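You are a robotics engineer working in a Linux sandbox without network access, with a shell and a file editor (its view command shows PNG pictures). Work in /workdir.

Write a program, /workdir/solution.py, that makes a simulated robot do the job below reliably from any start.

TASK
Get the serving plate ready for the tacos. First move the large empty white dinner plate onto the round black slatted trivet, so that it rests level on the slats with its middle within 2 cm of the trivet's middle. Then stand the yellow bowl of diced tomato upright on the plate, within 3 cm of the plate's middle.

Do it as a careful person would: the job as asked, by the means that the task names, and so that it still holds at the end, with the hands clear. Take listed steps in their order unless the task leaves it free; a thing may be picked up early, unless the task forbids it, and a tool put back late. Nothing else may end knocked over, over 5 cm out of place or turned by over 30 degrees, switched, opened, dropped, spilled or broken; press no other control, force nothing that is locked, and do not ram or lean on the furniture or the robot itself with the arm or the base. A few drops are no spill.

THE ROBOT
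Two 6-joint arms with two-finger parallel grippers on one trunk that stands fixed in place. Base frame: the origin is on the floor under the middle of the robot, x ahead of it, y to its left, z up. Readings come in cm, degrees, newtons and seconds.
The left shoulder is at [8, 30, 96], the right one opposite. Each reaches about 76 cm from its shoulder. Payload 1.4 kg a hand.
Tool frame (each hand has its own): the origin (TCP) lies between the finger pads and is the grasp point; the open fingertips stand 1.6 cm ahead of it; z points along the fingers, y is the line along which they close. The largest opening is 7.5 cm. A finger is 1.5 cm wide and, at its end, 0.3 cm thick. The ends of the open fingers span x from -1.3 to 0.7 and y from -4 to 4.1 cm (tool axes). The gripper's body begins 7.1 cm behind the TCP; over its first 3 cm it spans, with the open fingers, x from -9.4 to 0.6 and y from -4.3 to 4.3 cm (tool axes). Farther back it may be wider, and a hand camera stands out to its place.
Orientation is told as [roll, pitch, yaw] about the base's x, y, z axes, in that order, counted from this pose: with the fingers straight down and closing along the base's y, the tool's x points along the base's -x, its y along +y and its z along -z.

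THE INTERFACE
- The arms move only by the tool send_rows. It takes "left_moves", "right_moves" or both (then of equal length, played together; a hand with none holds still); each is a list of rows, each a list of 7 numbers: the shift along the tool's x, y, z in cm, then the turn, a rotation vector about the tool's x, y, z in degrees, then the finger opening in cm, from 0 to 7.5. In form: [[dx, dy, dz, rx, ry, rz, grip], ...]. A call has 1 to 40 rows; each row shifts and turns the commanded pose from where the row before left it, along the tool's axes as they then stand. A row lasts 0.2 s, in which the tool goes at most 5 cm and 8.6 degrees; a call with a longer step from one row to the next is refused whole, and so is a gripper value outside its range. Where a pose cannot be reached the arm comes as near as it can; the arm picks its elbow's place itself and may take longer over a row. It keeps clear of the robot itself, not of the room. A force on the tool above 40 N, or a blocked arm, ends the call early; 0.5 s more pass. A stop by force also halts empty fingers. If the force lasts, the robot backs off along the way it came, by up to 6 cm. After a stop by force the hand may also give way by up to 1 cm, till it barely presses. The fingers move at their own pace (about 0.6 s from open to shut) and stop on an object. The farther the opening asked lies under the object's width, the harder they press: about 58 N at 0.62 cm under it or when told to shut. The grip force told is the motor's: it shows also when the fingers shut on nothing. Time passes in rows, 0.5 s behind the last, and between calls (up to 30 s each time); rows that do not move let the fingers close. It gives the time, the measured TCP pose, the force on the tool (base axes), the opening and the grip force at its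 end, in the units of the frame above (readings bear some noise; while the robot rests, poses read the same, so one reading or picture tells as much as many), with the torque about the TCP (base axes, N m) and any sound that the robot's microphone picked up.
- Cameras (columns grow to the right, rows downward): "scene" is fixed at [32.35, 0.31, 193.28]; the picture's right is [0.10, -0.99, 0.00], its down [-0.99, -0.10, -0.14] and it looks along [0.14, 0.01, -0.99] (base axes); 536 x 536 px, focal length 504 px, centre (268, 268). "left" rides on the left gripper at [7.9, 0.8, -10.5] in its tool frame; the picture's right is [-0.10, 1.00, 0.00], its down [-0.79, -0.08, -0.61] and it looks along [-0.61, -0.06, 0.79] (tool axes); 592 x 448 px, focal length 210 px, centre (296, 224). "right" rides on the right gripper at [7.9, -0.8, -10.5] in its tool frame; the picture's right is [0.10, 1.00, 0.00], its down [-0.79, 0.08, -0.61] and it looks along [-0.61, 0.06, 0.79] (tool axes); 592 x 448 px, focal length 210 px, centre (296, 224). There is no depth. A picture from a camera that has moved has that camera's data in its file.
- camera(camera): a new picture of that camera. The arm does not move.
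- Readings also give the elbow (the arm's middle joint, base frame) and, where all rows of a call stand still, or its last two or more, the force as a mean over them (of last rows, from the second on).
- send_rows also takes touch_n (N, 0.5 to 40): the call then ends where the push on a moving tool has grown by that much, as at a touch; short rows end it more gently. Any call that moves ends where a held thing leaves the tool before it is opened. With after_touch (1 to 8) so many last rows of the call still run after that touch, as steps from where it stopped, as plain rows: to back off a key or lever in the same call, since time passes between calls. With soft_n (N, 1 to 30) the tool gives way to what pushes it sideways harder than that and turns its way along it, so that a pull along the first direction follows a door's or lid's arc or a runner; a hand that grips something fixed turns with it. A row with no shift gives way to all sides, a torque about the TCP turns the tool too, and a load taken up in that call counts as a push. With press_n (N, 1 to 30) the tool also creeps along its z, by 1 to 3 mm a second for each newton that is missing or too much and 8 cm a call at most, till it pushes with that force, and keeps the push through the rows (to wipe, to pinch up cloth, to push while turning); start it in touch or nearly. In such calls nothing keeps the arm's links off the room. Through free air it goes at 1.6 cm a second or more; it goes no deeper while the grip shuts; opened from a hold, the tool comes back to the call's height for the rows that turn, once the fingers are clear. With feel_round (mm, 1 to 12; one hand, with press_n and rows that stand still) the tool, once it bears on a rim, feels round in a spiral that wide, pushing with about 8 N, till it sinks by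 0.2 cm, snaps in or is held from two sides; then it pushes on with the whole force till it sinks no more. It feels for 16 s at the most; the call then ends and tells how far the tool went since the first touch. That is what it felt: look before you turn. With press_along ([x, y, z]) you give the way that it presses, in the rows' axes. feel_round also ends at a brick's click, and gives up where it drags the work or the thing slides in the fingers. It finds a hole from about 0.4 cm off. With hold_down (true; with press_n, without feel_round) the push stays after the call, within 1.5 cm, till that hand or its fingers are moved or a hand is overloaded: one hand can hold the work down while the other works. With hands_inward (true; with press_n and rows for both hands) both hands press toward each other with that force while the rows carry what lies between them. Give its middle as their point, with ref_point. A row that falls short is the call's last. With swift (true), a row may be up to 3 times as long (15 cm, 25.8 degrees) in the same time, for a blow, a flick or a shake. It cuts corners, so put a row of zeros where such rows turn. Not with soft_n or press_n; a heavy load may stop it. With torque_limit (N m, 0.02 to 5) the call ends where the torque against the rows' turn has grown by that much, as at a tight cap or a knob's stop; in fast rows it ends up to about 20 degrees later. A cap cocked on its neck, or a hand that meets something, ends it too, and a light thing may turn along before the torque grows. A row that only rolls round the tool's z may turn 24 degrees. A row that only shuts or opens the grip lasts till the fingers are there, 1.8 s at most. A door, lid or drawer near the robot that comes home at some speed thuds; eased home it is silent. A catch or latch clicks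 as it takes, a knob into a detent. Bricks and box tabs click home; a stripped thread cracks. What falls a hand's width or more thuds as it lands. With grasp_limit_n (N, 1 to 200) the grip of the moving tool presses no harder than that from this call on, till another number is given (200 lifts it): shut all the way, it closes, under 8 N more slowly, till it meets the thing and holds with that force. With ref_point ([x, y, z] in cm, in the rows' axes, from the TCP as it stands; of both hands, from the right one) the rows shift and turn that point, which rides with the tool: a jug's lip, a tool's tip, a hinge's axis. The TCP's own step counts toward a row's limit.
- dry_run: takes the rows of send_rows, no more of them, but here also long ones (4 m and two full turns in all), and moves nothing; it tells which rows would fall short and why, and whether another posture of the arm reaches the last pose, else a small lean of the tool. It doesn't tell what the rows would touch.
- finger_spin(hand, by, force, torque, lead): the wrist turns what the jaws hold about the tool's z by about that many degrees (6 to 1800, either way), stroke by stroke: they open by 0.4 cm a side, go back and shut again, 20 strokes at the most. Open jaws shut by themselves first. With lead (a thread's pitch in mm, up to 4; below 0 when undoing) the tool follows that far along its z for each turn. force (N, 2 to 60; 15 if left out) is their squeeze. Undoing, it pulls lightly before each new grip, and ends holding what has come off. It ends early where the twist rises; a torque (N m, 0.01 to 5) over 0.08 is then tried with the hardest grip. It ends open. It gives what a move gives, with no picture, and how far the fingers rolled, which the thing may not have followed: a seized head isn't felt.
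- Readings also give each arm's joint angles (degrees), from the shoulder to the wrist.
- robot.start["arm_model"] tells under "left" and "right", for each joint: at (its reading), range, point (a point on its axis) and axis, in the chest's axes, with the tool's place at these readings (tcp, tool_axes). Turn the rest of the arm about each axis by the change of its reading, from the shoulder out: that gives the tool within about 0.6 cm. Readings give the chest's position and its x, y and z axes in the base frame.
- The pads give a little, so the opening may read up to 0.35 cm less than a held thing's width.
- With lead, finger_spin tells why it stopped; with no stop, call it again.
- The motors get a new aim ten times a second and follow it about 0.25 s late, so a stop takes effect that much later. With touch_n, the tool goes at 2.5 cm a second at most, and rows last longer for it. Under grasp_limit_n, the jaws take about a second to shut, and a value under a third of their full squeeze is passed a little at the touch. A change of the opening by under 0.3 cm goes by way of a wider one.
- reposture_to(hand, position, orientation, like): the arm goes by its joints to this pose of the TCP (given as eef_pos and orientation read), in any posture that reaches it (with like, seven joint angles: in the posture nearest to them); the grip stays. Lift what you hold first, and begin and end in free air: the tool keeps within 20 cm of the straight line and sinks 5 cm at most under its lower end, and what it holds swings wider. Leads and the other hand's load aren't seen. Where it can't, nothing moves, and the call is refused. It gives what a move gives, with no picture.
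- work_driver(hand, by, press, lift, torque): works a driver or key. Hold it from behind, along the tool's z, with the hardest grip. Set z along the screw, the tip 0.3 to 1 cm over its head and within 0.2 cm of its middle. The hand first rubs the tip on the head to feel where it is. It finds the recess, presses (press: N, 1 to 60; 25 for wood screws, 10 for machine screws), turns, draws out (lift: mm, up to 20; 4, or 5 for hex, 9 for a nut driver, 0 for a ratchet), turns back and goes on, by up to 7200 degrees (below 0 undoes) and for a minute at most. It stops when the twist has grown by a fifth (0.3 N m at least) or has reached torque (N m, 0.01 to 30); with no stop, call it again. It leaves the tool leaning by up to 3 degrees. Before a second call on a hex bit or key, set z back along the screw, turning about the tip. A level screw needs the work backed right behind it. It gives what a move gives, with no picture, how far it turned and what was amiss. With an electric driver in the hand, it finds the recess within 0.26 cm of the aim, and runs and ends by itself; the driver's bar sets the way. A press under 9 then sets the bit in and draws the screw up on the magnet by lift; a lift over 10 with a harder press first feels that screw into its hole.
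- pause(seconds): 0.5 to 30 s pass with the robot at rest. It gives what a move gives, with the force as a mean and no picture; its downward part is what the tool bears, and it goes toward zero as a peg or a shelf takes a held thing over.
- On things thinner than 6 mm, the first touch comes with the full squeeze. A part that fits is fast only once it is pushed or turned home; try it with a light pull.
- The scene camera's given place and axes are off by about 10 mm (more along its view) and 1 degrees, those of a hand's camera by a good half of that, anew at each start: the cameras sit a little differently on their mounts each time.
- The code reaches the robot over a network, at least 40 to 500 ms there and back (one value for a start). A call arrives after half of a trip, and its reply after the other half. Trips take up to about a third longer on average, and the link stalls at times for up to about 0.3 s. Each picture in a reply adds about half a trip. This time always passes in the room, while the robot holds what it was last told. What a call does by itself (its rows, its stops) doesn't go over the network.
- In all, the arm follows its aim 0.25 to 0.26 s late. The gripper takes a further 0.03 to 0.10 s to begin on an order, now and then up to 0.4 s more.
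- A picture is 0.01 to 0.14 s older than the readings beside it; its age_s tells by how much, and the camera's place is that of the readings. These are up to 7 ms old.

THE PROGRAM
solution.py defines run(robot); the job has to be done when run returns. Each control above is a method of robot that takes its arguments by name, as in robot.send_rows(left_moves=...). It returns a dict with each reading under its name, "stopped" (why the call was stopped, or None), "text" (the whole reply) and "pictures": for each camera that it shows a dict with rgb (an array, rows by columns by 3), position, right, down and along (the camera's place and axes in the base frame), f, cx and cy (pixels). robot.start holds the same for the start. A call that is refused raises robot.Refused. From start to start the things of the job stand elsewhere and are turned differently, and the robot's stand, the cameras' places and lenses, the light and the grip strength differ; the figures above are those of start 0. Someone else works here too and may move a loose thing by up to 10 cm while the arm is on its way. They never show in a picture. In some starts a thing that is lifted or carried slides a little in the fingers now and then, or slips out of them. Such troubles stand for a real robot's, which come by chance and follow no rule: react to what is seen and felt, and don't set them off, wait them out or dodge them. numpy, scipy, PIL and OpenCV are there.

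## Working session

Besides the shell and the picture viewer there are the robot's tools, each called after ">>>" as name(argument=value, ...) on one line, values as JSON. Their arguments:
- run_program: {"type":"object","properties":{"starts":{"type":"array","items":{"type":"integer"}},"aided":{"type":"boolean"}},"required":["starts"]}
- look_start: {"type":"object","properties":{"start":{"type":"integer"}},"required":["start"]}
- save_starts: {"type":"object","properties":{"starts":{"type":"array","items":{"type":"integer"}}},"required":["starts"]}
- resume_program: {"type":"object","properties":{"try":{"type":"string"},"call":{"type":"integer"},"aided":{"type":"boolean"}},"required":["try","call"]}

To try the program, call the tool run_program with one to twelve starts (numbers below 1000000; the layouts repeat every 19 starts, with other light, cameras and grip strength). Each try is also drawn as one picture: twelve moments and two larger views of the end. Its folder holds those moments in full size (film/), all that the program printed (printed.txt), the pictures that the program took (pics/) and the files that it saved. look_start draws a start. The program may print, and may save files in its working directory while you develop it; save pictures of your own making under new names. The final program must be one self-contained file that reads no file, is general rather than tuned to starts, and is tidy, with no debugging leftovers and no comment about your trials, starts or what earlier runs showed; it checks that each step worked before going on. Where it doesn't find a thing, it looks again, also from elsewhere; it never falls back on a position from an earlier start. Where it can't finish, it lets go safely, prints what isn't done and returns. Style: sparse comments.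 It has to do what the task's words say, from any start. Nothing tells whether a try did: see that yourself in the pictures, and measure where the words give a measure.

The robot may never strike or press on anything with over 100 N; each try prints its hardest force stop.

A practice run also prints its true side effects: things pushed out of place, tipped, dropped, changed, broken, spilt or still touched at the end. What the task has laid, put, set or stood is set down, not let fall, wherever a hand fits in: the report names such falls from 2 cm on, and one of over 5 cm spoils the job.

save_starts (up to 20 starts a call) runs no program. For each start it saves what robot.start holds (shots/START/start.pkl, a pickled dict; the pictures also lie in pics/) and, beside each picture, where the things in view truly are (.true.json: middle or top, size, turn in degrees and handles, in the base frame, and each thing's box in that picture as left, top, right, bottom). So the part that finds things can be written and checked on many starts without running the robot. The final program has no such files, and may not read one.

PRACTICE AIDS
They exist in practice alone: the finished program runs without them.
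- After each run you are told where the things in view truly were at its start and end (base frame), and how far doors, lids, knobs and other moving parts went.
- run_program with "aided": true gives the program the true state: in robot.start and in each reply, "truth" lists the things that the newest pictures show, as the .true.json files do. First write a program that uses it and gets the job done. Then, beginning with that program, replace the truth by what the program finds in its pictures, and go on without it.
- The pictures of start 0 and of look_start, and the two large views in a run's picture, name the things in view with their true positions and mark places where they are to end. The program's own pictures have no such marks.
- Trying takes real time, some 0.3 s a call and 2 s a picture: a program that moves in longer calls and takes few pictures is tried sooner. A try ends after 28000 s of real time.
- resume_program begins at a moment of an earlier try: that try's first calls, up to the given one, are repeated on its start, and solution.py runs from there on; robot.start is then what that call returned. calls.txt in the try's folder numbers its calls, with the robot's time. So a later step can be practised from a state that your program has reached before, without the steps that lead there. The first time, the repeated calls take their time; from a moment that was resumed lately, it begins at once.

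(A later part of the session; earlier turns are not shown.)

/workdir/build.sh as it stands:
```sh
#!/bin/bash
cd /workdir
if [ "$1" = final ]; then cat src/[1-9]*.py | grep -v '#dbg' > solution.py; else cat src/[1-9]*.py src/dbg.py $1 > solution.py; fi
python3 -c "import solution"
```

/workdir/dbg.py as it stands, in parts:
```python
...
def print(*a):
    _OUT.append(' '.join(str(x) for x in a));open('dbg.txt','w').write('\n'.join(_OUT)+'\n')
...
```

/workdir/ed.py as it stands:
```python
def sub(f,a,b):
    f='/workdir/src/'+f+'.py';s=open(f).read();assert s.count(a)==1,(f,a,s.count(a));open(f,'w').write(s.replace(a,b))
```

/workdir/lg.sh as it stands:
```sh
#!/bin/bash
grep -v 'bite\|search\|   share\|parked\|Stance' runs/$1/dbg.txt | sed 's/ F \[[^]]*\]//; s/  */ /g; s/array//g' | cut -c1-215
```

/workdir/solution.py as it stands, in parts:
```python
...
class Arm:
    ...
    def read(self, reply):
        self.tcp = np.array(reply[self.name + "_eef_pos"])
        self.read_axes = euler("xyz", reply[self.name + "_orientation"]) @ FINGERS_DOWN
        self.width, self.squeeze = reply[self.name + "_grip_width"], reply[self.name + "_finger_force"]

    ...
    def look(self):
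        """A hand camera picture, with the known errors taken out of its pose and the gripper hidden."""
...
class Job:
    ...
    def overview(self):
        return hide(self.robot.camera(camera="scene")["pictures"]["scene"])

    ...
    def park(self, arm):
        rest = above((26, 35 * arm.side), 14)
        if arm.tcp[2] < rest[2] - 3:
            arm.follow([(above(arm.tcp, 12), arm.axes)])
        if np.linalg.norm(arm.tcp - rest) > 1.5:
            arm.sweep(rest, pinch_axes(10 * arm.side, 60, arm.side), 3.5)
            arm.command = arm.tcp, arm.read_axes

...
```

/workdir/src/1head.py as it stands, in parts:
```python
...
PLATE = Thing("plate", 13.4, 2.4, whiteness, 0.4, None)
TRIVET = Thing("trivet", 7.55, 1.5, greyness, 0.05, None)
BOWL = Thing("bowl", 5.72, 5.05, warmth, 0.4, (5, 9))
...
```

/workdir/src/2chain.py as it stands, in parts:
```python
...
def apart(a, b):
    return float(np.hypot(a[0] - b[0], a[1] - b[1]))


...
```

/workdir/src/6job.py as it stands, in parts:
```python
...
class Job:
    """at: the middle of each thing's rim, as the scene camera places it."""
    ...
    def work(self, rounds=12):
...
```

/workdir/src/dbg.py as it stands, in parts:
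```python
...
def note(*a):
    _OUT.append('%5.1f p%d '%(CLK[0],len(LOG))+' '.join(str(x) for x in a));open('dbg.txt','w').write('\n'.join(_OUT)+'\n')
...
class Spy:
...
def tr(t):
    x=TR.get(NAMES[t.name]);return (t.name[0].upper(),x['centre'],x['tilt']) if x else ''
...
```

View /workdir/ends.png

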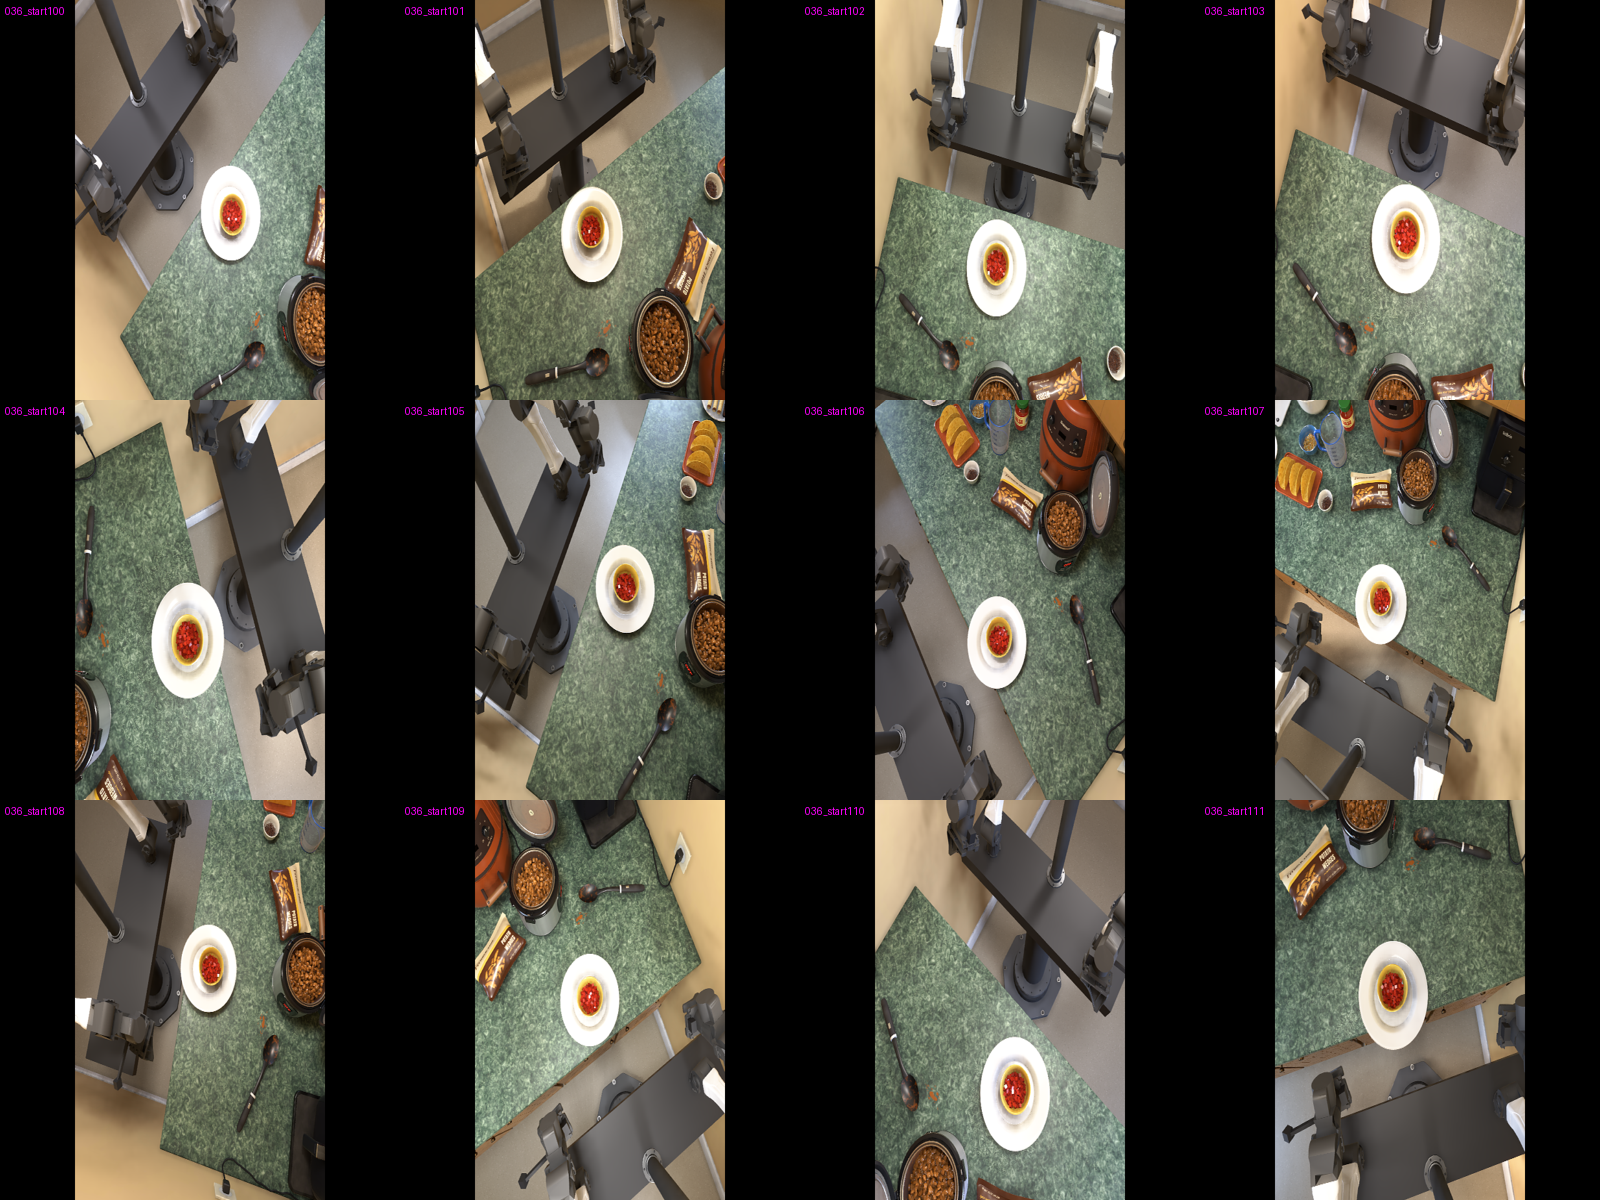

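```bash
cd /workdir && cat > t2.py <<'E'
def run(robot):
    global search
    robot=Spy(robot)
    job=Job(robot)
    real=search
    state=dict(n=0)
    def blind(pic,thing,near=None):
        p=real(pic,thing,near)
        if thing is BOWL and state['n']<8:
            state['n']+=1
            note('blind',state['n'],pic['rgb'].shape,[(t.name,real(pic,t),tr(t)) for t in (PLATE,TRIVET,BOWL)])
            if state['n']<8: return None
        return p
    search=blind
    route=job.route
    done=set()
    def forced(thing,goal):
        if thing in done: return route(thing,goal)
        done.add(thing)
        eff=job.effort
        calls=[0]
        def e(t,*p):
            calls[0]+=1
            c,a=eff(t,*p)
            if calls[0]==1: return 9,a
            if apart(p[0],p[1])<5: return 9,a
            return c,a
        job.effort=e
        try: r=route(thing,goal)
        finally: job.effort=eff
        note('forced',thing.name,r[0].name,r[1])
        return r
    job.route=forced
    job.work()
E
./build.sh t2.py
```

```text
(no output)
```

>>> run_program(starts=[7,12,15], aided=true)

```text
start 7: the program ran to its end; ended at 309 s after 127 calls; force stops 0; side effects: none; picture: runs/037_start7/film.png
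truly, at the start (base frame, cm): dinner plate middle [47.1, -29.1, 91.2], turned -166.0 degrees; trivet middle [52.8, -0.4, 90.8], turned -100.0 degrees; tomato bowl middle [42.9, 31.8, 92.6], turned 87.0 degrees; utensil drawer middle [54.6, 50.6, 74.2], slid to 0.0 (shut 0.0, open 34.0); linen drawer middle [54.6, 8.4, 74.2], slid to 0.0 (shut 0.0, open 34.0); packet drawer middle [54.6, -33.9, 74.2], slid to 0.0 (shut 0.0, open 34.0)
truly, at the end (base frame, cm): dinner plate middle [52.6, -0.4, 92.8], turned -135.0 degrees; tomato bowl middle [52.5, -0.3, 94.7], turned 43.0 degrees; packet drawer middle [54.6, -33.9, 74.2], slid to 0.0 (shut 0.0, open 34.0); black air fryer plug middle [64.0, -53.8, 106.2], turned -180.0 degrees
truly, parts that move: utensil drawer slides from 0 (shut) to 340 (open) mm: 0 at the start, 0 to 0 on the way, 0 at the end; linen drawer slides from 0 (shut) to 340 (open) mm: 0 at the start, 0 to 0 on the way, 0 at the end; packet drawer slides from 0 (shut) to 340 (open) mm: 0 at the start, 0 to 0 on the way, 0 at the end; lid release button slides from 0 (shut) to 4 (open) mm: -0 at the start, -0 to -0 on the way, -0 at the end; cook button slides from 0 (shut) to 2 (open) mm: -0 at the start, -0 to -0 on the way, -0 at the end; warm button slides from 0 (shut) to 2 (open) mm: -0 at the start, -0 to -0 on the way, -0 at the end
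Done: the plate is on the trivet and the bowl stands on the plate.

start 12: the program ran to its end; ended at 212 s after 123 calls; force stops 0; side effects: none; picture: runs/037_start12/film.png
truly, at the start (base frame, cm): dinner plate middle [49.1, -39.7, 91.2], turned -89.0 degrees; trivet middle [42.9, 5.5, 90.8], turned -91.0 degrees; tomato bowl middle [54.9, 30.1, 92.6], turned 76.0 degrees; utensil drawer middle [54.6, 45.6, 74.2], slid to 0.0 (shut 0.0, open 34.0); packet drawer middle [54.6, -38.9, 74.2], slid to 0.0 (shut 0.0, open 34.0); linen drawer middle [54.6, 3.4, 74.2], slid to 0.0 (shut 0.0, open 34.0); small bowl middle [67.0, 49.5, 92.0], turned -90.0 degrees
truly, at the end (base frame, cm): dinner plate middle [43.5, 5.6, 92.8], turned -36.0 degrees; tomato bowl middle [44.4, 6.0, 94.7], turned 41.0 degrees; packet drawer middle [54.6, -38.9, 74.2], slid to 0.0 (shut 0.0, open 34.0); utensil drawer middle [54.6, 45.6, 74.2], slid to 0.0 (shut 0.0, open 34.0); black air fryer plug middle [64.0, -58.8, 106.2], turned -180.0 degrees
truly, parts that move: utensil drawer slides from 0 (shut) to 340 (open) mm: 0 at the start, 0 to 0 on the way, 0 at the end; packet drawer slides from 0 (shut) to 340 (open) mm: 0 at the start, 0 to 0 on the way, 0 at the end; linen drawer slides from 0 (shut) to 340 (open) mm: 0 at the start, 0 to 0 on the way, 0 at the end; cook button slides from 0 (shut) to 2 (open) mm: -0 at the start, -0 to -0 on the way, -0 at the end; lid release button slides from 0 (shut) to 4 (open) mm: -0 at the start, -0 to -0 on the way, -0 at the end
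Done: the plate is on the trivet and the bowl stands on the plate.

start 15: the program ran to its end; ended at 259 s after 145 calls; force stops 0; side effects: none; picture: runs/037_start15/film.png
truly, at the start (base frame, cm): dinner plate middle [53.6, -16.2, 91.2], turned 5.0 degrees; trivet middle [59.9, 22.1, 90.8], turned 37.0 degrees; tomato bowl middle [56.2, 40.9, 92.6], turned 82.0 degrees; packet drawer middle [59.6, -28.9, 74.2], slid to 0.0 (shut 0.0, open 34.0); linen drawer middle [59.6, 13.4, 74.2], slid to 0.0 (shut 0.0, open 34.0); utensil drawer middle [59.6, 55.6, 74.2], slid to 0.0 (shut 0.0, open 34.0)
truly, at the end (base frame, cm): dinner plate middle [59.7, 22.3, 92.8], turned 38.0 degrees; tomato bowl middle [59.4, 22.4, 94.7], turned 41.0 degrees; packet drawer middle [59.6, -28.9, 74.2], slid to 0.0 (shut 0.0, open 34.0)
truly, parts that move: packet drawer slides from 0 (shut) to 340 (open) mm: 0 at the start, 0 to 0 on the way, 0 at the end; linen drawer slides from 0 (shut) to 340 (open) mm: 0 at the start, 0 to 0 on the way, 0 at the end; utensil drawer slides from 0 (shut) to 340 (open) mm: 0 at the start, 0 to 0 on the way, 0 at the end; lid release button slides from 0 (shut) to 4 (open) mm: -0 at the start, -0 to -0 on the way, -0 at the end; cook button slides from 0 (shut) to 2 (open) mm: -0 at the start, -0 to -0 on the way, -0 at the end
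Done: the plate is on the trivet and the bowl stands on the plate.
```

```bash
cd /workdir && for s in 7 12 15; do grep -h "blind\|forced\|SETBACK" runs/037_start$s/dbg.txt | sed 's/array//g' | cut -c1-330; echo; done
```

```text
  8.5 p1 blind 1 (536, 536, 3) [('plate', ([ 50.86, -26.52,  92.4 ]), ('P', [47.1, -29.1, 91.2], 0)), ('trivet', ([56.42,  1.78, 91.5 ]), ('T', [52.8, -0.4, 90.8], 0)), ('bowl', ([46.27, 33.68, 95.05]), ('B', [42.9, 31.8, 92.6], 0))]
 13.2 p3 blind 2 (536, 536, 3) [('plate', ([ 50.86, -26.52,  92.4 ]), ('P', [47.1, -29.1, 91.2], 0)), ('trivet', ([56.41,  1.77, 91.5 ]), ('T', [52.8, -0.4, 90.8], 0)), ('bowl', ([46.28, 33.68, 95.05]), ('B', [42.9, 31.8, 92.6], 0))]
 13.2 p3 blind 3 (448, 592, 3) [('plate', None, ('P', [47.1, -29.1, 91.2], 0)), ('trivet', None, ('T', [52.8, -0.4, 90.8], 0)), ('bowl', ([42.4 , 32.32, 95.05]), ('B', [42.9, 31.8, 92.6], 0))]
 21.9 p5 blind 4 (536, 536, 3) [('plate', ([ 50.87, -26.52,  92.4 ]), ('P', [47.1, -29.1, 91.2], 0)), ('trivet', ([56.4 ,  1.78, 91.5 ]), ('T', [52.8, -0.4, 90.8], 0)), ('bowl', ([46.27, 33.68, 95.05]), ('B', [42.9, 31.8, 92.6], 0))]
 21.9 p5 blind 5 (448, 592, 3) [('plate', ([ 47.2 , -29.27,  92.4 ]), ('P', [47.1, -29.1, 91.2], 0)), ('trivet', None, ('T', [52.8, -0.4, 90.8], 0)), ('bowl', None, ('B', [42.9, 31.8, 92.6], 0))]
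 31.4 p7 blind 6 (536, 536, 3) [('plate', ([ 50.86, -26.52,  92.4 ]), ('P', [47.1, -29.1, 91.2], 0)), ('trivet', ([56.41,  1.79, 91.5 ]), ('T', [52.8, -0.4, 90.8], 0)), ('bowl', ([46.28, 33.68, 95.05]), ('B', [42.9, 31.8, 92.6], 0))]
 31.4 p7 blind 7 (448, 592, 3) [('plate', None, ('P', [47.1, -29.1, 91.2], 0)), ('trivet', ([51.76,  1.85, 91.5 ]), ('T', [52.8, -0.4, 90.8], 0)), ('bowl', ([42.19, 32.44, 95.05]), ('B', [42.9, 31.8, 92.6], 0))]
 41.9 p9 blind 8 (536, 536, 3) [('plate', ([ 50.87, -26.52,  92.4 ]), ('P', [47.1, -29.1, 91.2], 0)), ('trivet', ([56.41,  1.77, 91.5 ]), ('T', [52.8, -0.4, 90.8], 0)), ('bowl', ([46.28, 33.68, 95.05]), ('B', [42.9, 31.8, 92.6], 0))]
 48.2 p10 forced plate right [ 51.2 -31.6]
136.6 p34 forced bowl left [ 46.4 -19.6]

 10.9 p1 blind 1 (536, 536, 3) [('plate', ([ 50.81, -37.81,  92.4 ]), ('P', [49.1, -39.7, 91.2], 0)), ('trivet', ([44.4 ,  7.13, 91.5 ]), ('T', [42.9, 5.5, 90.8], 0)), ('bowl', ([56.33, 31.7 , 95.05]), ('B', [54.9, 30.1, 92.6], 0))]
 14.8 p3 blind 2 (536, 536, 3) [('plate', ([ 50.81, -37.82,  92.4 ]), ('P', [49.1, -39.7, 91.2], 0)), ('trivet', ([44.39,  7.12, 91.5 ]), ('T', [42.9, 5.5, 90.8], 0)), ('bowl', ([56.33, 31.7 , 95.05]), ('B', [54.9, 30.1, 92.6], 0))]
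 14.8 p3 blind 3 (448, 592, 3) [('plate', None, ('P', [49.1, -39.7, 91.2], 0)), ('trivet', ([77.54, 29.81, 91.5 ]), ('T', [42.9, 5.5, 90.8], 0)), ('bowl', ([54.75, 30.49, 95.05]), ('B', [54.9, 30.1, 92.6], 0))]
 21.6 p5 blind 4 (536, 536, 3) [('plate', ([ 50.81, -37.82,  92.4 ]), ('P', [49.1, -39.7, 91.2], 0)), ('trivet', ([44.4 ,  7.12, 91.5 ]), ('T', [42.9, 5.5, 90.8], 0)), ('bowl', ([56.34, 31.71, 95.05]), ('B', [54.9, 30.1, 92.6], 0))]
 21.6 p5 blind 5 (448, 592, 3) [('plate', ([ 48.09, -38.77,  92.4 ]), ('P', [49.1, -39.7, 91.2], 0)), ('trivet', None, ('T', [42.9, 5.5, 90.8], 0)), ('bowl', None, ('B', [54.9, 30.1, 92.6], 0))]
 29.2 p7 blind 6 (536, 536, 3) [('plate', ([ 50.81, -37.81,  92.4 ]), ('P', [49.1, -39.7, 91.2], 0)), ('trivet', ([44.37,  7.15, 91.5 ]), ('T', [42.9, 5.5, 90.8], 0)), ('bowl', ([56.33, 31.7 , 95.05]), ('B', [54.9, 30.1, 92.6], 0))]
 29.2 p7 blind 7 (448, 592, 3) [('plate', None, ('P', [49.1, -39.7, 91.2], 0)), ('trivet', ([42.49,  6.04, 91.5 ]), ('T', [42.9, 5.5, 90.8], 0)), ('bowl', ([55.49, 29.85, 95.05]), ('B', [54.9, 30.1, 92.6], 0))]
 38.0 p9 blind 8 (536, 536, 3) [('plate', ([ 50.81, -37.81,  92.4 ]), ('P', [49.1, -39.7, 91.2], 0)), ('trivet', ([44.4 ,  7.14, 91.5 ]), ('T', [42.9, 5.5, 90.8], 0)), ('bowl', ([56.33, 31.71, 95.05]), ('B', [54.9, 30.1, 92.6], 0))]
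 42.6 p10 forced plate right [ 56.  -36.4]
115.4 p34 forced bowl left [51.2 30.8]

 11.1 p1 blind 1 (536, 536, 3) [('plate', ([ 54.93, -15.46,  92.4 ]), ('P', [53.6, -16.2, 91.2], 0)), ('trivet', ([61.06, 22.83, 91.5 ]), ('T', [59.9, 22.1, 90.8], 0)), ('bowl', ([57.26, 41.49, 95.05]), ('B', [56.2, 40.9, 92.6], 0))]
 15.2 p3 blind 2 (536, 536, 3) [('plate', ([ 54.93, -15.46,  92.4 ]), ('P', [53.6, -16.2, 91.2], 0)), ('trivet', ([61.05, 22.81, 91.5 ]), ('T', [59.9, 22.1, 90.8], 0)), ('bowl', ([57.26, 41.49, 95.05]), ('B', [56.2, 40.9, 92.6], 0))]
 15.2 p3 blind 3 (448, 592, 3) [('plate', None, ('P', [53.6, -16.2, 91.2], 0)), ('trivet', ([59.22, 22.75, 91.5 ]), ('T', [59.9, 22.1, 90.8], 0)), ('bowl', ([56.85, 41.05, 95.05]), ('B', [56.2, 40.9, 92.6], 0))]
 22.3 p5 blind 4 (536, 536, 3) [('plate', ([ 54.93, -15.46,  92.4 ]), ('P', [53.6, -16.2, 91.2], 0)), ('trivet', ([61.06, 22.81, 91.5 ]), ('T', [59.9, 22.1, 90.8], 0)), ('bowl', ([57.26, 41.49, 95.05]), ('B', [56.2, 40.9, 92.6], 0))]
 22.3 p5 blind 5 (448, 592, 3) [('plate', ([ 54.85, -16.06,  92.4 ]), ('P', [53.6, -16.2, 91.2], 0)), ('trivet', None, ('T', [59.9, 22.1, 90.8], 0)), ('bowl', None, ('B', [56.2, 40.9, 92.6], 0))]
 30.4 p7 blind 6 (536, 536, 3) [('plate', ([ 54.93, -15.46,  92.4 ]), ('P', [53.6, -16.2, 91.2], 0)), ('trivet', ([61.05, 22.82, 91.5 ]), ('T', [59.9, 22.1, 90.8], 0)), ('bowl', ([57.26, 41.49, 95.05]), ('B', [56.2, 40.9, 92.6], 0))]
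 30.4 p7 blind 7 (448, 592, 3) [('plate', ([ 52.82, -16.14,  92.4 ]), ('P', [53.6, -16.2, 91.2], 0)), ('trivet', ([60.4 , 21.61, 91.5 ]), ('T', [59.9, 22.1, 90.8], 0)), ('bowl', ([58.06, 40.51, 95.05]), ('B', [56.2, 40.9, 92.6], 0))]
 39.7 p9 blind 8 (536, 536, 3) [('plate', ([ 54.93, -15.45,  92.4 ]), ('P', [53.6, -16.2, 91.2], 0)), ('trivet', ([61.06, 22.83, 91.5 ]), ('T', [59.9, 22.1, 90.8], 0)), ('bowl', ([57.26, 41.49, 95.05]), ('B', [56.2, 40.9, 92.6], 0))]
 78.2 p18 forced plate right [55.84 -9.77 91.5 ]
155.3 p42 forced bowl left [53.6 50. ]
```

```bash
cd /workdir && grep -n "def look_around" -A 14 src/6job.py; ls runs/036_start104/pics | grep png | tr '\n' ' '; cat runs/036_start104/calls.txt | sed -n 30,75p | tr '\n' ';'; cat mont.py; cat ed.py
```

```text
36:    def look_around(self, thing):
37-        """Search again with the arms moved, and through the hand cameras."""
38-        for arm, y in zip(self.arms[::-1] * 2, (38, -30, 20, -18)):
39-            arm.sweep(above((36, y), 24), pinch_axes(20 * arm.side, 50, arm.side), 7.5)
40-            sightings = [(pic, search(pic, thing)) for pic in (self.overview(), arm.look())]
41-            self.park(arm)
42-            for pic, point in sightings:
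43-                if point is not None:
44-                    return pic, point
45-        raise Setback(f"the {thing.name} is nowhere to be seen")
46-
47-    def survey(self):
48-        pic = self.overview()
49-        sightings = {}
50-        for thing in (PLATE, BOWL):
000_left.png 000_right.png 000_scene.png 006_scene.png 008_right.png 011_right.png 013_right.png 017_scene.png 019_right.png 022_right.png 025_right.png 027_right.png 031_right.png 033_right.png 036_right.png 037_scene.png 039_right.png 040_scene.png 042_right.png 043_scene.png 045_right.png 047_scene.png 051_right.png 054_scene.png 056_left.png 059_left.png 062_left.png 066_left.png 070_left.png 071_scene.png 073_left.png 076_left.png 078_left.png 080_left.png 085_left.png 088_scene.png 30 43.5 s camera;31 43.9 s camera;32 46.8 s send_rows;33 46.9 s camera;34 47.2 s camera;35 50.5 s send_rows;36 50.7 s camera;37 51.0 s camera;38 52.4 s send_rows;39 52.5 s camera;40 55.5 s send_rows;41 55.6 s camera;42 58.6 s send_rows;43 61.0 s send_rows;44 61.1 s camera;45 62.2 s send_rows;46 65.8 s send_rows;47 66.0 s camera;48 70.0 s send_rows;49 70.1 s camera;50 72.1 s send_rows;51 72.2 s camera;52 73.9 s send_rows;53 74.9 s send_rows;54 75.0 s camera;55 77.5 s send_rows;56 78.4 s send_rows;57 78.5 s camera;58 81.2 s send_rows;59 83.2 s send_rows;60 83.3 s camera;61 83.7 s camera;62 87.0 s send_rows;63 87.1 s camera;64 91.5 s send_rows;65 91.6 s camera;66 94.5 s send_rows;67 94.6 s camera;68 96.3 s send_rows;69 96.4 s camera;70 98.3 s send_rows;71 100.3 s send_rows;72 102.3 s send_rows;73 102.4 s camera;74 105.2 s send_rows;75 105.3 s camera;import sys,cv2,numpy as np
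def mont(files,out,cols,scale=1.0,labels=None):
    ims=[cv2.imread(f) if isinstance(f,str) else f for f in files]
    h=max(i.shape[0] for i in ims);w=max(i.shape[1] for i in ims)
    rows=(len(ims)+cols-1)//cols
    M=np.zeros((rows*h,cols*w,3),np.uint8)
    for k,i in enumerate(ims):
        r,c=divmod(k,cols)
        i=i.copy()
        if labels: cv2.putText(i,str(labels[k]),(5,i.shape[0]-8),0,0.8,(0,255,255),2)
        M[r*h:r*h+i.shape[0],c*w:c*w+i.shape[1]]=i
    if scale!=1: M=cv2.resize(M,None,fx=scale,fy=scale,interpolation=cv2.INTER_AREA if scale<1 else cv2.INTER_CUBIC)
    cv2.imwrite(out,M)
if __name__=='__main__':
    mont(sys.argv[4:],sys.argv[1],int(sys.argv[2]),float(sys.argv[3]),[f.split('/')[-1][:-4] for f in sys.argv[4:]])
def sub(f,a,b):
    f='/workdir/src/'+f+'.py';s=open(f).read();assert s.count(a)==1,(f,a,s.count(a));open(f,'w').write(s.replace(a,b))
```

View /workdir/runs/036_start104/film.png

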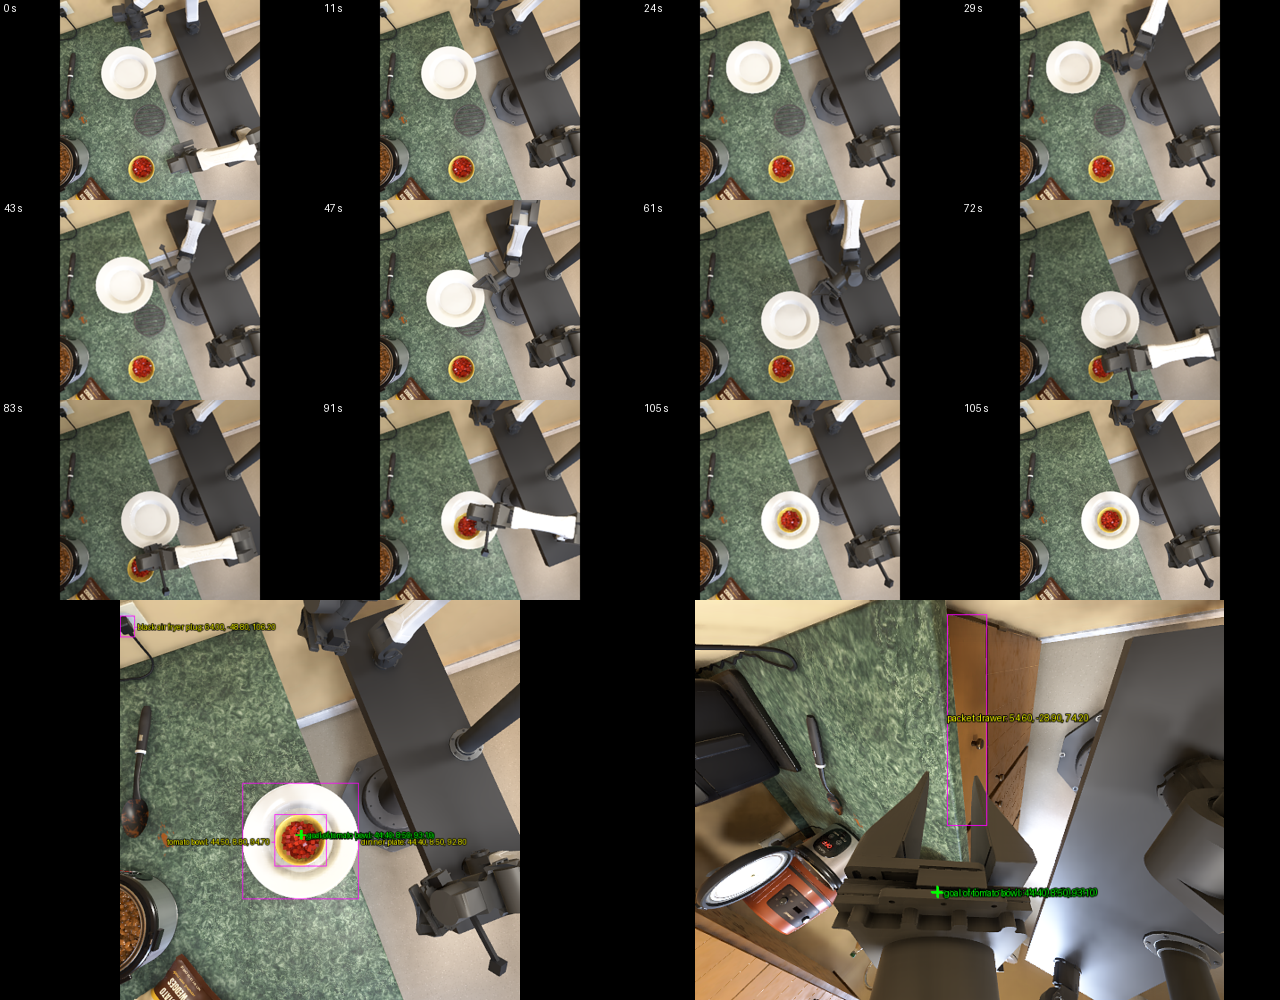

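```bash
cd /workdir && python3 - <<'E'
from ed import sub
sub('6job','''            sightings = [(pic, search(pic, thing)) for pic in (self.overview(), arm.look())]
            self.park(arm)
            for pic, point in sightings:
                if point is not None:
                    return pic, point
''','''            views = [(self.overview(), np.inf), (arm.look(), 35)]
            self.park(arm)
            for pic, reach in views:
                point = search(pic, thing)
                if point is not None and apart(point, pic["position"]) < reach:
                    return pic, point
''')
E
./build.sh final && awk 'length>120' solution.py; python3 - <<'E'
import ast,re
s=open('/workdir/solution.py').read()
t=ast.parse(s)
names=[n.name for n in ast.walk(t) if isinstance(n,(ast.FunctionDef,ast.ClassDef))]+[x.id for n in t.body if isinstance(n,ast.Assign) for x in ast.walk(n.targets[0]) if isinstance(x,ast.Name)]+[n.attr for n in ast.walk(t) if isinstance(n,ast.Attribute) and isinstance(n.ctx,ast.Store)]
print([n for n in set(names) if len(re.findall(r'\b'+n+r'\b',s))<2])
for f in ast.walk(t):
    if isinstance(f,ast.FunctionDef):
        st={n.id for n in ast.walk(f) if isinstance(n,ast.Name) and isinstance(n.ctx,ast.Store)}|{a.arg for a in f.args.args}
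        ld={n.id for n in ast.walk(f) if isinstance(n,ast.Name) and isinstance(n.ctx,ast.Load)}
        if st-ld-{'_','self'}: print(f.name,st-ld)
E
tail -4 solution.py
```

```text
# The feature falls by about contrast across the outline; wall is the side's lean at the rim and its radius of curvature.
['run']


def run(robot):
    Job(robot).work()
```

>>> run_program(starts=[112,113,114,115,116,117,118,119,120,121,122,123])

```text
start 112: the program ran to its end; ended at 110 s after 73 calls; force stops 0; side effects: none; picture: runs/038_start112/film.png
truly, at the start (base frame, cm): dinner plate middle [51.4, -15.7, 91.2], turned 174.0 degrees; trivet middle [54.5, 17.0, 90.8], turned 80.0 degrees; tomato bowl middle [51.6, 37.9, 92.6], turned 117.0 degrees; packet drawer middle [59.6, -28.9, 74.2], slid to 0.0 (shut 0.0, open 34.0); linen drawer middle [59.6, 13.4, 74.2], slid to 0.0 (shut 0.0, open 34.0); utensil drawer middle [59.6, 55.6, 74.2], slid to 0.0 (shut 0.0, open 34.0)
truly, at the end (base frame, cm): dinner plate middle [54.4, 16.5, 92.8], turned -157.0 degrees; tomato bowl middle [54.3, 16.4, 94.7], turned 83.0 degrees; black air fryer plug middle [69.0, -48.8, 106.2], turned -180.0 degrees
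truly, parts that move: packet drawer slides from 0 (shut) to 340 (open) mm: 0 at the start, 0 to 0 on the way, 0 at the end; linen drawer slides from 0 (shut) to 340 (open) mm: 0 at the start, 0 to 0 on the way, 0 at the end; utensil drawer slides from 0 (shut) to 340 (open) mm: 0 at the start, 0 to 0 on the way, 0 at the end; cook button slides from 0 (shut) to 2 (open) mm: -0 at the start, -0 to -0 on the way, -0 at the end; lid release button slides from 0 (shut) to 4 (open) mm: -0 at the start, -0 to -0 on the way, -0 at the end
Setback: the plate is not where it was
Done: the plate is on the trivet and the bowl stands on the plate.

start 113: the program ran to its end; ended at 98 s after 65 calls; force stops 0; side effects: none; picture: runs/038_start113/film.png
truly, at the start (base frame, cm): dinner plate middle [52.6, -31.1, 91.2], turned 3.0 degrees; trivet middle [51.2, -1.6, 90.8], turned -59.0 degrees; tomato bowl middle [53.3, 25.7, 92.6], turned 64.0 degrees; packet drawer middle [59.6, -33.9, 74.2], slid to 0.0 (shut 0.0, open 34.0); utensil drawer middle [59.6, 50.6, 74.2], slid to 0.0 (shut 0.0, open 34.0); linen drawer middle [59.6, 8.4, 74.2], slid to 0.0 (shut 0.0, open 34.0)
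truly, at the end (base frame, cm): dinner plate middle [51.2, -1.8, 92.8], turned 36.0 degrees; tomato bowl middle [51.2, -2.0, 94.7], turned 30.0 degrees; packet drawer middle [59.6, -33.9, 74.2], slid to 0.0 (shut 0.0, open 34.0)
truly, parts that move: packet drawer slides from 0 (shut) to 340 (open) mm: 0 at the start, 0 to 0 on the way, 0 at the end; utensil drawer slides from 0 (shut) to 340 (open) mm: 0 at the start, 0 to 0 on the way, 0 at the end; linen drawer slides from 0 (shut) to 340 (open) mm: 0 at the start, 0 to 0 on the way, 0 at the end; lid release button slides from 0 (shut) to 4 (open) mm: -0 at the start, -0 to -0 on the way, -0 at the end; cook button slides from 0 (shut) to 2 (open) mm: -0 at the start, -0 to -0 on the way, -0 at the end; warm button slides from 0 (shut) to 2 (open) mm: -0 at the start, -0 to -0 on the way, -0 at the end
Done: the plate is on the trivet and the bowl stands on the plate.

start 114: the program ran to its end; ended at 115 s after 67 calls; force stops 0; side effects: none; picture: runs/038_start114/film.png
truly, at the start (base frame, cm): dinner plate middle [52.1, -25.7, 91.2], turned 10.0 degrees; trivet middle [49.3, 6.3, 90.8], turned -169.0 degrees; tomato bowl middle [64.2, 26.3, 92.6], turned 43.0 degrees; packet drawer middle [59.6, -33.9, 74.2], slid to 0.0 (shut 0.0, open 34.0); utensil drawer middle [59.6, 50.6, 74.2], slid to 0.0 (shut 0.0, open 34.0); linen drawer middle [59.6, 8.4, 74.2], slid to 0.0 (shut 0.0, open 34.0)
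truly, at the end (base frame, cm): dinner plate middle [49.3, 6.2, 92.8], turned 46.0 degrees; tomato bowl middle [49.3, 6.1, 94.7], turned 16.0 degrees
truly, parts that move: packet drawer slides from 0 (shut) to 340 (open) mm: 0 at the start, 0 to 0 on the way, 0 at the end; utensil drawer slides from 0 (shut) to 340 (open) mm: 0 at the start, 0 to 0 on the way, 0 at the end; linen drawer slides from 0 (shut) to 340 (open) mm: 0 at the start, 0 to 0 on the way, 0 at the end; lid release button slides from 0 (shut) to 4 (open) mm: -0 at the start, -0 to -0 on the way, -0 at the end; cook button slides from 0 (shut) to 2 (open) mm: -0 at the start, -0 to -0 on the way, -0 at the end
Done: the plate is on the trivet and the bowl stands on the plate.

start 115: the program ran to its end; ended at 129 s after 86 calls; force stops 0; side effects: none; picture: runs/038_start115/film.png
truly, at the start (base frame, cm): dinner plate middle [52.3, -28.8, 91.2], turned 14.0 degrees; trivet middle [49.9, 7.9, 90.8], turned 71.0 degrees; tomato bowl middle [51.3, 30.1, 92.6], turned 29.0 degrees; packet drawer middle [59.6, -28.9, 74.2], slid to 0.0 (shut 0.0, open 34.0); linen drawer middle [59.6, 13.4, 74.2], slid to 0.0 (shut 0.0, open 34.0); utensil drawer middle [59.6, 55.6, 74.2], slid to 0.0 (shut 0.0, open 34.0)
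truly, at the end (base frame, cm): dinner plate middle [49.5, 8.1, 92.8], turned 55.0 degrees; tomato bowl middle [49.8, 8.6, 94.7], turned 3.0 degrees; packet drawer middle [59.6, -28.9, 74.2], slid to 0.0 (shut 0.0, open 34.0); black air fryer plug middle [69.0, -48.8, 106.2], turned -180.0 degrees
truly, parts that move: packet drawer slides from 0 (shut) to 340 (open) mm: 0 at the start, 0 to 0 on the way, 0 at the end; linen drawer slides from 0 (shut) to 340 (open) mm: 0 at the start, 0 to 0 on the way, 0 at the end; utensil drawer slides from 0 (shut) to 340 (open) mm: 0 at the start, 0 to 0 on the way, 0 at the end; lid release button slides from 0 (shut) to 4 (open) mm: -0 at the start, -0 to -0 on the way, -0 at the end
Setback: stopped in row 11 (left hand): the held thing left the tool; the commanded pose is now the measured one
Done: the plate is on the trivet and the bowl stands on the plate.

start 116: the program ran to its end; ended at 92 s after 64 calls; force stops 0; side effects: none; picture: runs/038_start116/film.png
truly, at the start (base frame, cm): dinner plate middle [52.3, -35.3, 91.2], turned 73.0 degrees; trivet middle [47.5, -2.0, 90.8], turned 124.0 degrees; tomato bowl middle [46.1, 18.7, 92.6], turned 140.0 degrees; packet drawer middle [59.6, -38.9, 74.2], slid to 0.0 (shut 0.0, open 34.0); utensil drawer middle [59.6, 45.6, 74.2], slid to 0.0 (shut 0.0, open 34.0); linen drawer middle [59.6, 3.4, 74.2], slid to 0.0 (shut 0.0, open 34.0)
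truly, at the end (base frame, cm): dinner plate middle [48.0, -2.3, 92.8], turned 116.0 degrees; tomato bowl middle [49.3, -2.3, 94.7], turned 117.0 degrees
truly, parts that move: packet drawer slides from 0 (shut) to 340 (open) mm: 0 at the start, 0 to 0 on the way, 0 at the end; utensil drawer slides from 0 (shut) to 340 (open) mm: 0 at the start, 0 to 0 on the way, 0 at the end; linen drawer slides from 0 (shut) to 340 (open) mm: 0 at the start, 0 to 0 on the way, 0 at the end; lid release button slides from 0 (shut) to 4 (open) mm: -0 at the start, -0 to -0 on the way, -0 at the end; cook button slides from 0 (shut) to 2 (open) mm: -0 at the start, -0 to -0 on the way, -0 at the end
Done: the plate is on the trivet and the bowl stands on the plate.

start 117: the program ran to its end; ended at 122 s after 67 calls; force stops 0; side effects: none; picture: runs/038_start117/film.png
truly, at the start (base frame, cm): dinner plate middle [51.2, -31.9, 91.2], turned 94.0 degrees; trivet middle [55.1, 3.7, 90.8], turned 130.0 degrees; tomato bowl middle [52.8, 30.7, 92.6], turned 137.0 degrees; packet drawer middle [59.6, -33.9, 74.2], slid to 0.0 (shut 0.0, open 34.0); utensil drawer middle [59.6, 50.6, 74.2], slid to 0.0 (shut 0.0, open 34.0); linen drawer middle [59.6, 8.4, 74.2], slid to 0.0 (shut 0.0, open 34.0)
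truly, at the end (base frame, cm): dinner plate middle [54.9, 4.1, 92.8], turned 130.0 degrees; tomato bowl middle [54.8, 4.1, 94.7], turned 106.0 degrees
truly, parts that move: packet drawer slides from 0 (shut) to 340 (open) mm: 0 at the start, 0 to 0 on the way, 0 at the end; utensil drawer slides from 0 (shut) to 340 (open) mm: 0 at the start, 0 to 0 on the way, 0 at the end; linen drawer slides from 0 (shut) to 340 (open) mm: 0 at the start, 0 to 0 on the way, 0 at the end; cook button slides from 0 (shut) to 2 (open) mm: -0 at the start, -0 to -0 on the way, -0 at the end; lid release button slides from 0 (shut) to 4 (open) mm: -0 at the start, -0 to -0 on the way, -0 at the end; warm button slides from 0 (shut) to 2 (open) mm: -0 at the start, -0 to -0 on the way, -0 at the end
Done: the plate is on the trivet and the bowl stands on the plate.

start 118: the program ran to its end; ended at 86 s after 63 calls; force stops 0; side effects: none; picture: runs/038_start118/film.png
truly, at the start (base frame, cm): dinner plate middle [47.0, -34.1, 91.2], turned -84.0 degrees; trivet middle [43.2, -1.5, 90.8], turned 132.0 degrees; tomato bowl middle [50.8, 26.3, 92.6], turned -102.0 degrees; utensil drawer middle [54.6, 45.6, 74.2], slid to 0.0 (shut 0.0, open 34.0); black air fryer plug middle [64.0, -58.8, 106.2], turned -180.0 degrees; small bowl middle [67.0, 49.5, 92.0], turned -90.0 degrees; packet drawer middle [54.6, -38.9, 74.2], slid to 0.0 (shut 0.0, open 34.0)
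truly, at the end (base frame, cm): dinner plate middle [43.7, -1.6, 92.8], turned -42.0 degrees; tomato bowl middle [45.0, -1.5, 94.7], turned -136.0 degrees; packet drawer middle [54.6, -38.9, 74.2], slid to 0.0 (shut 0.0, open 34.0)
truly, parts that move: utensil drawer slides from 0 (shut) to 340 (open) mm: 0 at the start, 0 to 0 on the way, 0 at the end; packet drawer slides from 0 (shut) to 340 (open) mm: 0 at the start, 0 to 0 on the way, 0 at the end; linen drawer slides from 0 (shut) to 340 (open) mm: 0 at the start, 0 to 0 on the way, 0 at the end; lid release button slides from 0 (shut) to 4 (open) mm: -0 at the start, -0 to -0 on the way, -0 at the end; cook button slides from 0 (shut) to 2 (open) mm: -0 at the start, -0 to -0 on the way, -0 at the end; warm button slides from 0 (shut) to 2 (open) mm: -0 at the start, -0 to -0 on the way, -0 at the end
Done: the plate is on the trivet and the bowl stands on the plate.

start 119: the program ran to its end; ended at 93 s after 65 calls; force stops 0; side effects: none; picture: runs/038_start119/film.png
truly, at the start (base frame, cm): dinner plate middle [55.2, -27.7, 91.2], turned -2.0 degrees; trivet middle [55.2, 4.5, 90.8], turned 104.0 degrees; tomato bowl middle [55.4, 26.2, 92.6], turned -180.0 degrees; utensil drawer middle [64.6, 50.6, 74.2], slid to 0.0 (shut 0.0, open 34.0); linen drawer middle [64.6, 8.4, 74.2], slid to 0.0 (shut 0.0, open 34.0); packet drawer middle [64.6, -33.9, 74.2], slid to 0.0 (shut 0.0, open 34.0); small bowl middle [77.0, 54.5, 92.0], turned -90.0 degrees
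truly, at the end (base frame, cm): dinner plate middle [55.0, 4.4, 92.8], turned 30.0 degrees; tomato bowl middle [55.1, 4.2, 94.7], turned 135.0 degrees
truly, parts that move: utensil drawer slides from 0 (shut) to 340 (open) mm: 0 at the start, 0 to 0 on the way, 0 at the end; linen drawer slides from 0 (shut) to 340 (open) mm: 0 at the start, 0 to 0 on the way, 0 at the end; packet drawer slides from 0 (shut) to 340 (open) mm: 0 at the start, 0 to 0 on the way, 0 at the end; lid release button slides from 0 (shut) to 4 (open) mm: -0 at the start, -0 to -0 on the way, -0 at the end; cook button slides from 0 (shut) to 2 (open) mm: -0 at the start, -0 to -0 on the way, -0 at the end
Done: the plate is on the trivet and the bowl stands on the plate.

start 120: the program ran to its end; ended at 136 s after 70 calls; force stops 0; side effects: none; picture: runs/038_start120/film.png
truly, at the start (base frame, cm): dinner plate middle [47.0, -41.4, 91.2], turned -173.0 degrees; trivet middle [50.5, -11.3, 90.8], turned 60.0 degrees; tomato bowl middle [55.0, 29.2, 92.6], turned 37.0 degrees; utensil drawer middle [54.6, 40.6, 74.2], slid to 0.0 (shut 0.0, open 34.0); packet drawer middle [54.6, -43.9, 74.2], slid to 0.0 (shut 0.0, open 34.0); small bowl middle [67.0, 44.5, 92.0], turned -90.0 degrees; linen drawer middle [54.6, -1.6, 74.2], slid to 0.0 (shut 0.0, open 34.0)
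truly, at the end (base frame, cm): dinner plate middle [50.8, -10.7, 92.8], turned -137.0 degrees; tomato bowl middle [51.3, -10.7, 94.7], turned -7.0 degrees; packet drawer middle [54.6, -43.9, 74.2], slid to 0.0 (shut 0.0, open 34.0); small bowl middle [67.0, 44.5, 92.0], turned -90.0 degrees
truly, parts that move: utensil drawer slides from 0 (shut) to 340 (open) mm: 0 at the start, 0 to 0 on the way, 0 at the end; packet drawer slides from 0 (shut) to 340 (open) mm: 0 at the start, 0 to 0 on the way, 0 at the end; linen drawer slides from 0 (shut) to 340 (open) mm: 0 at the start, 0 to 0 on the way, 0 at the end; cook button slides from 0 (shut) to 2 (open) mm: -0 at the start, -0 to -0 on the way, -0 at the end; lid release button slides from 0 (shut) to 4 (open) mm: -0 at the start, -0 to -0 on the way, -0 at the end; warm button slides from 0 (shut) to 2 (open) mm: -0 at the start, -0 to -0 on the way, -0 at the end
Done: the plate is on the trivet and the bowl stands on the plate.

start 121: the program ran to its end; ended at 98 s after 65 calls; force stops 0; side effects: none; picture: runs/038_start121/film.png
truly, at the start (base frame, cm): dinner plate middle [47.1, -29.1, 91.2], turned -166.0 degrees; trivet middle [52.8, -0.4, 90.8], turned -100.0 degrees; tomato bowl middle [42.9, 31.8, 92.6], turned 87.0 degrees; black air fryer plug middle [64.0, -53.8, 106.2], turned -180.0 degrees; utensil drawer middle [54.6, 50.6, 74.2], slid to 0.0 (shut 0.0, open 34.0); linen drawer middle [54.6, 8.4, 74.2], slid to 0.0 (shut 0.0, open 34.0); packet drawer middle [54.6, -33.9, 74.2], slid to 0.0 (shut 0.0, open 34.0)
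truly, at the end (base frame, cm): dinner plate middle [53.2, -0.7, 92.8], turned -137.0 degrees; tomato bowl middle [54.3, -0.8, 94.7], turned 45.0 degrees; packet drawer middle [54.6, -33.9, 74.2], slid to 0.0 (shut 0.0, open 34.0); black air fryer plug middle [64.0, -53.8, 106.2], turned -180.0 degrees
truly, parts that move: utensil drawer slides from 0 (shut) to 340 (open) mm: 0 at the start, 0 to 0 on the way, 0 at the end; linen drawer slides from 0 (shut) to 340 (open) mm: 0 at the start, 0 to 0 on the way, 0 at the end; packet drawer slides from 0 (shut) to 340 (open) mm: 0 at the start, 0 to 0 on the way, 0 at the end; cook button slides from 0 (shut) to 2 (open) mm: -0 at the start, -0 to -0 on the way, -0 at the end; lid release button slides from 0 (shut) to 4 (open) mm: -0 at the start, -0 to -0 on the way, -0 at the end; warm button slides from 0 (shut) to 2 (open) mm: -0 at the start, -0 to -0 on the way, -0 at the end
Done: the plate is on the trivet and the bowl stands on the plate.

start 122: the program ran to its end; ended at 95 s after 69 calls; force stops 0; side effects: none; picture: runs/038_start122/film.png
truly, at the start (base frame, cm): dinner plate middle [55.0, -23.0, 91.2], turned -90.0 degrees; trivet middle [54.3, 4.1, 90.8], turned 130.0 degrees; tomato bowl middle [66.0, 30.2, 92.6], turned 100.0 degrees; packet drawer middle [59.6, -28.9, 74.2], slid to 0.0 (shut 0.0, open 34.0); linen drawer middle [59.6, 13.4, 74.2], slid to 0.0 (shut 0.0, open 34.0); utensil drawer middle [59.6, 55.6, 74.2], slid to 0.0 (shut 0.0, open 34.0)
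truly, at the end (base frame, cm): dinner plate middle [54.8, 3.9, 92.8], turned -63.0 degrees; tomato bowl middle [56.2, 4.2, 94.7], turned 63.0 degrees; black air fryer plug middle [69.0, -48.8, 106.2], turned -180.0 degrees; packet drawer middle [59.6, -28.9, 74.2], slid to 0.0 (shut 0.0, open 34.0)
truly, parts that move: packet drawer slides from 0 (shut) to 340 (open) mm: 0 at the start, 0 to 0 on the way, 0 at the end; linen drawer slides from 0 (shut) to 340 (open) mm: 0 at the start, 0 to 0 on the way, 0 at the end; utensil drawer slides from 0 (shut) to 340 (open) mm: 0 at the start, 0 to 0 on the way, 0 at the end; cook button slides from 0 (shut) to 2 (open) mm: -0 at the start, -0 to -0 on the way, -0 at the end; lid release button slides from 0 (shut) to 4 (open) mm: -0 at the start, -0 to -0 on the way, -0 at the end; warm button slides from 0 (shut) to 2 (open) mm: -0 at the start, -0 to -0 on the way, -0 at the end
Done: the plate is on the trivet and the bowl stands on the plate.

start 123: the program ran to its end; ended at 92 s after 65 calls; force stops 0; side effects: none; picture: runs/038_start123/film.png
truly, at the start (base frame, cm): dinner plate middle [46.3, -17.1, 91.2], turned -175.0 degrees; trivet middle [44.8, 8.5, 90.8], turned -13.0 degrees; tomato bowl middle [55.6, 27.7, 92.6], turned -78.0 degrees; packet drawer middle [54.6, -28.9, 74.2], slid to 0.0 (shut 0.0, open 34.0); linen drawer middle [54.6, 13.4, 74.2], slid to 0.0 (shut 0.0, open 34.0); utensil drawer middle [54.6, 55.6, 74.2], slid to 0.0 (shut 0.0, open 34.0)
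truly, at the end (base frame, cm): dinner plate middle [45.1, 8.8, 92.8], turned -149.0 degrees; trivet middle [44.8, 8.5, 90.8], turned -14.0 degrees; tomato bowl middle [47.0, 8.4, 94.7], turned -107.0 degrees; black air fryer plug middle [64.0, -48.8, 106.2], turned -180.0 degrees; packet drawer middle [54.6, -28.9, 74.2], slid to 0.0 (shut 0.0, open 34.0)
truly, parts that move: packet drawer slides from 0 (shut) to 340 (open) mm: 0 at the start, 0 to 0 on the way, 0 at the end; linen drawer slides from 0 (shut) to 340 (open) mm: 0 at the start, 0 to 0 on the way, 0 at the end; utensil drawer slides from 0 (shut) to 340 (open) mm: 0 at the start, 0 to 0 on the way, 0 at the end; lid release button slides from 0 (shut) to 4 (open) mm: -0 at the start, -0 to -0 on the way, -0 at the end; cook button slides from 0 (shut) to 2 (open) mm: -0 at the start, -0 to -0 on the way, -0 at the end; warm button slides from 0 (shut) to 2 (open) mm: -0 at the start, -0 to -0 on the way, -0 at the end
Done: the plate is on the trivet and the bowl stands on the plate.
```

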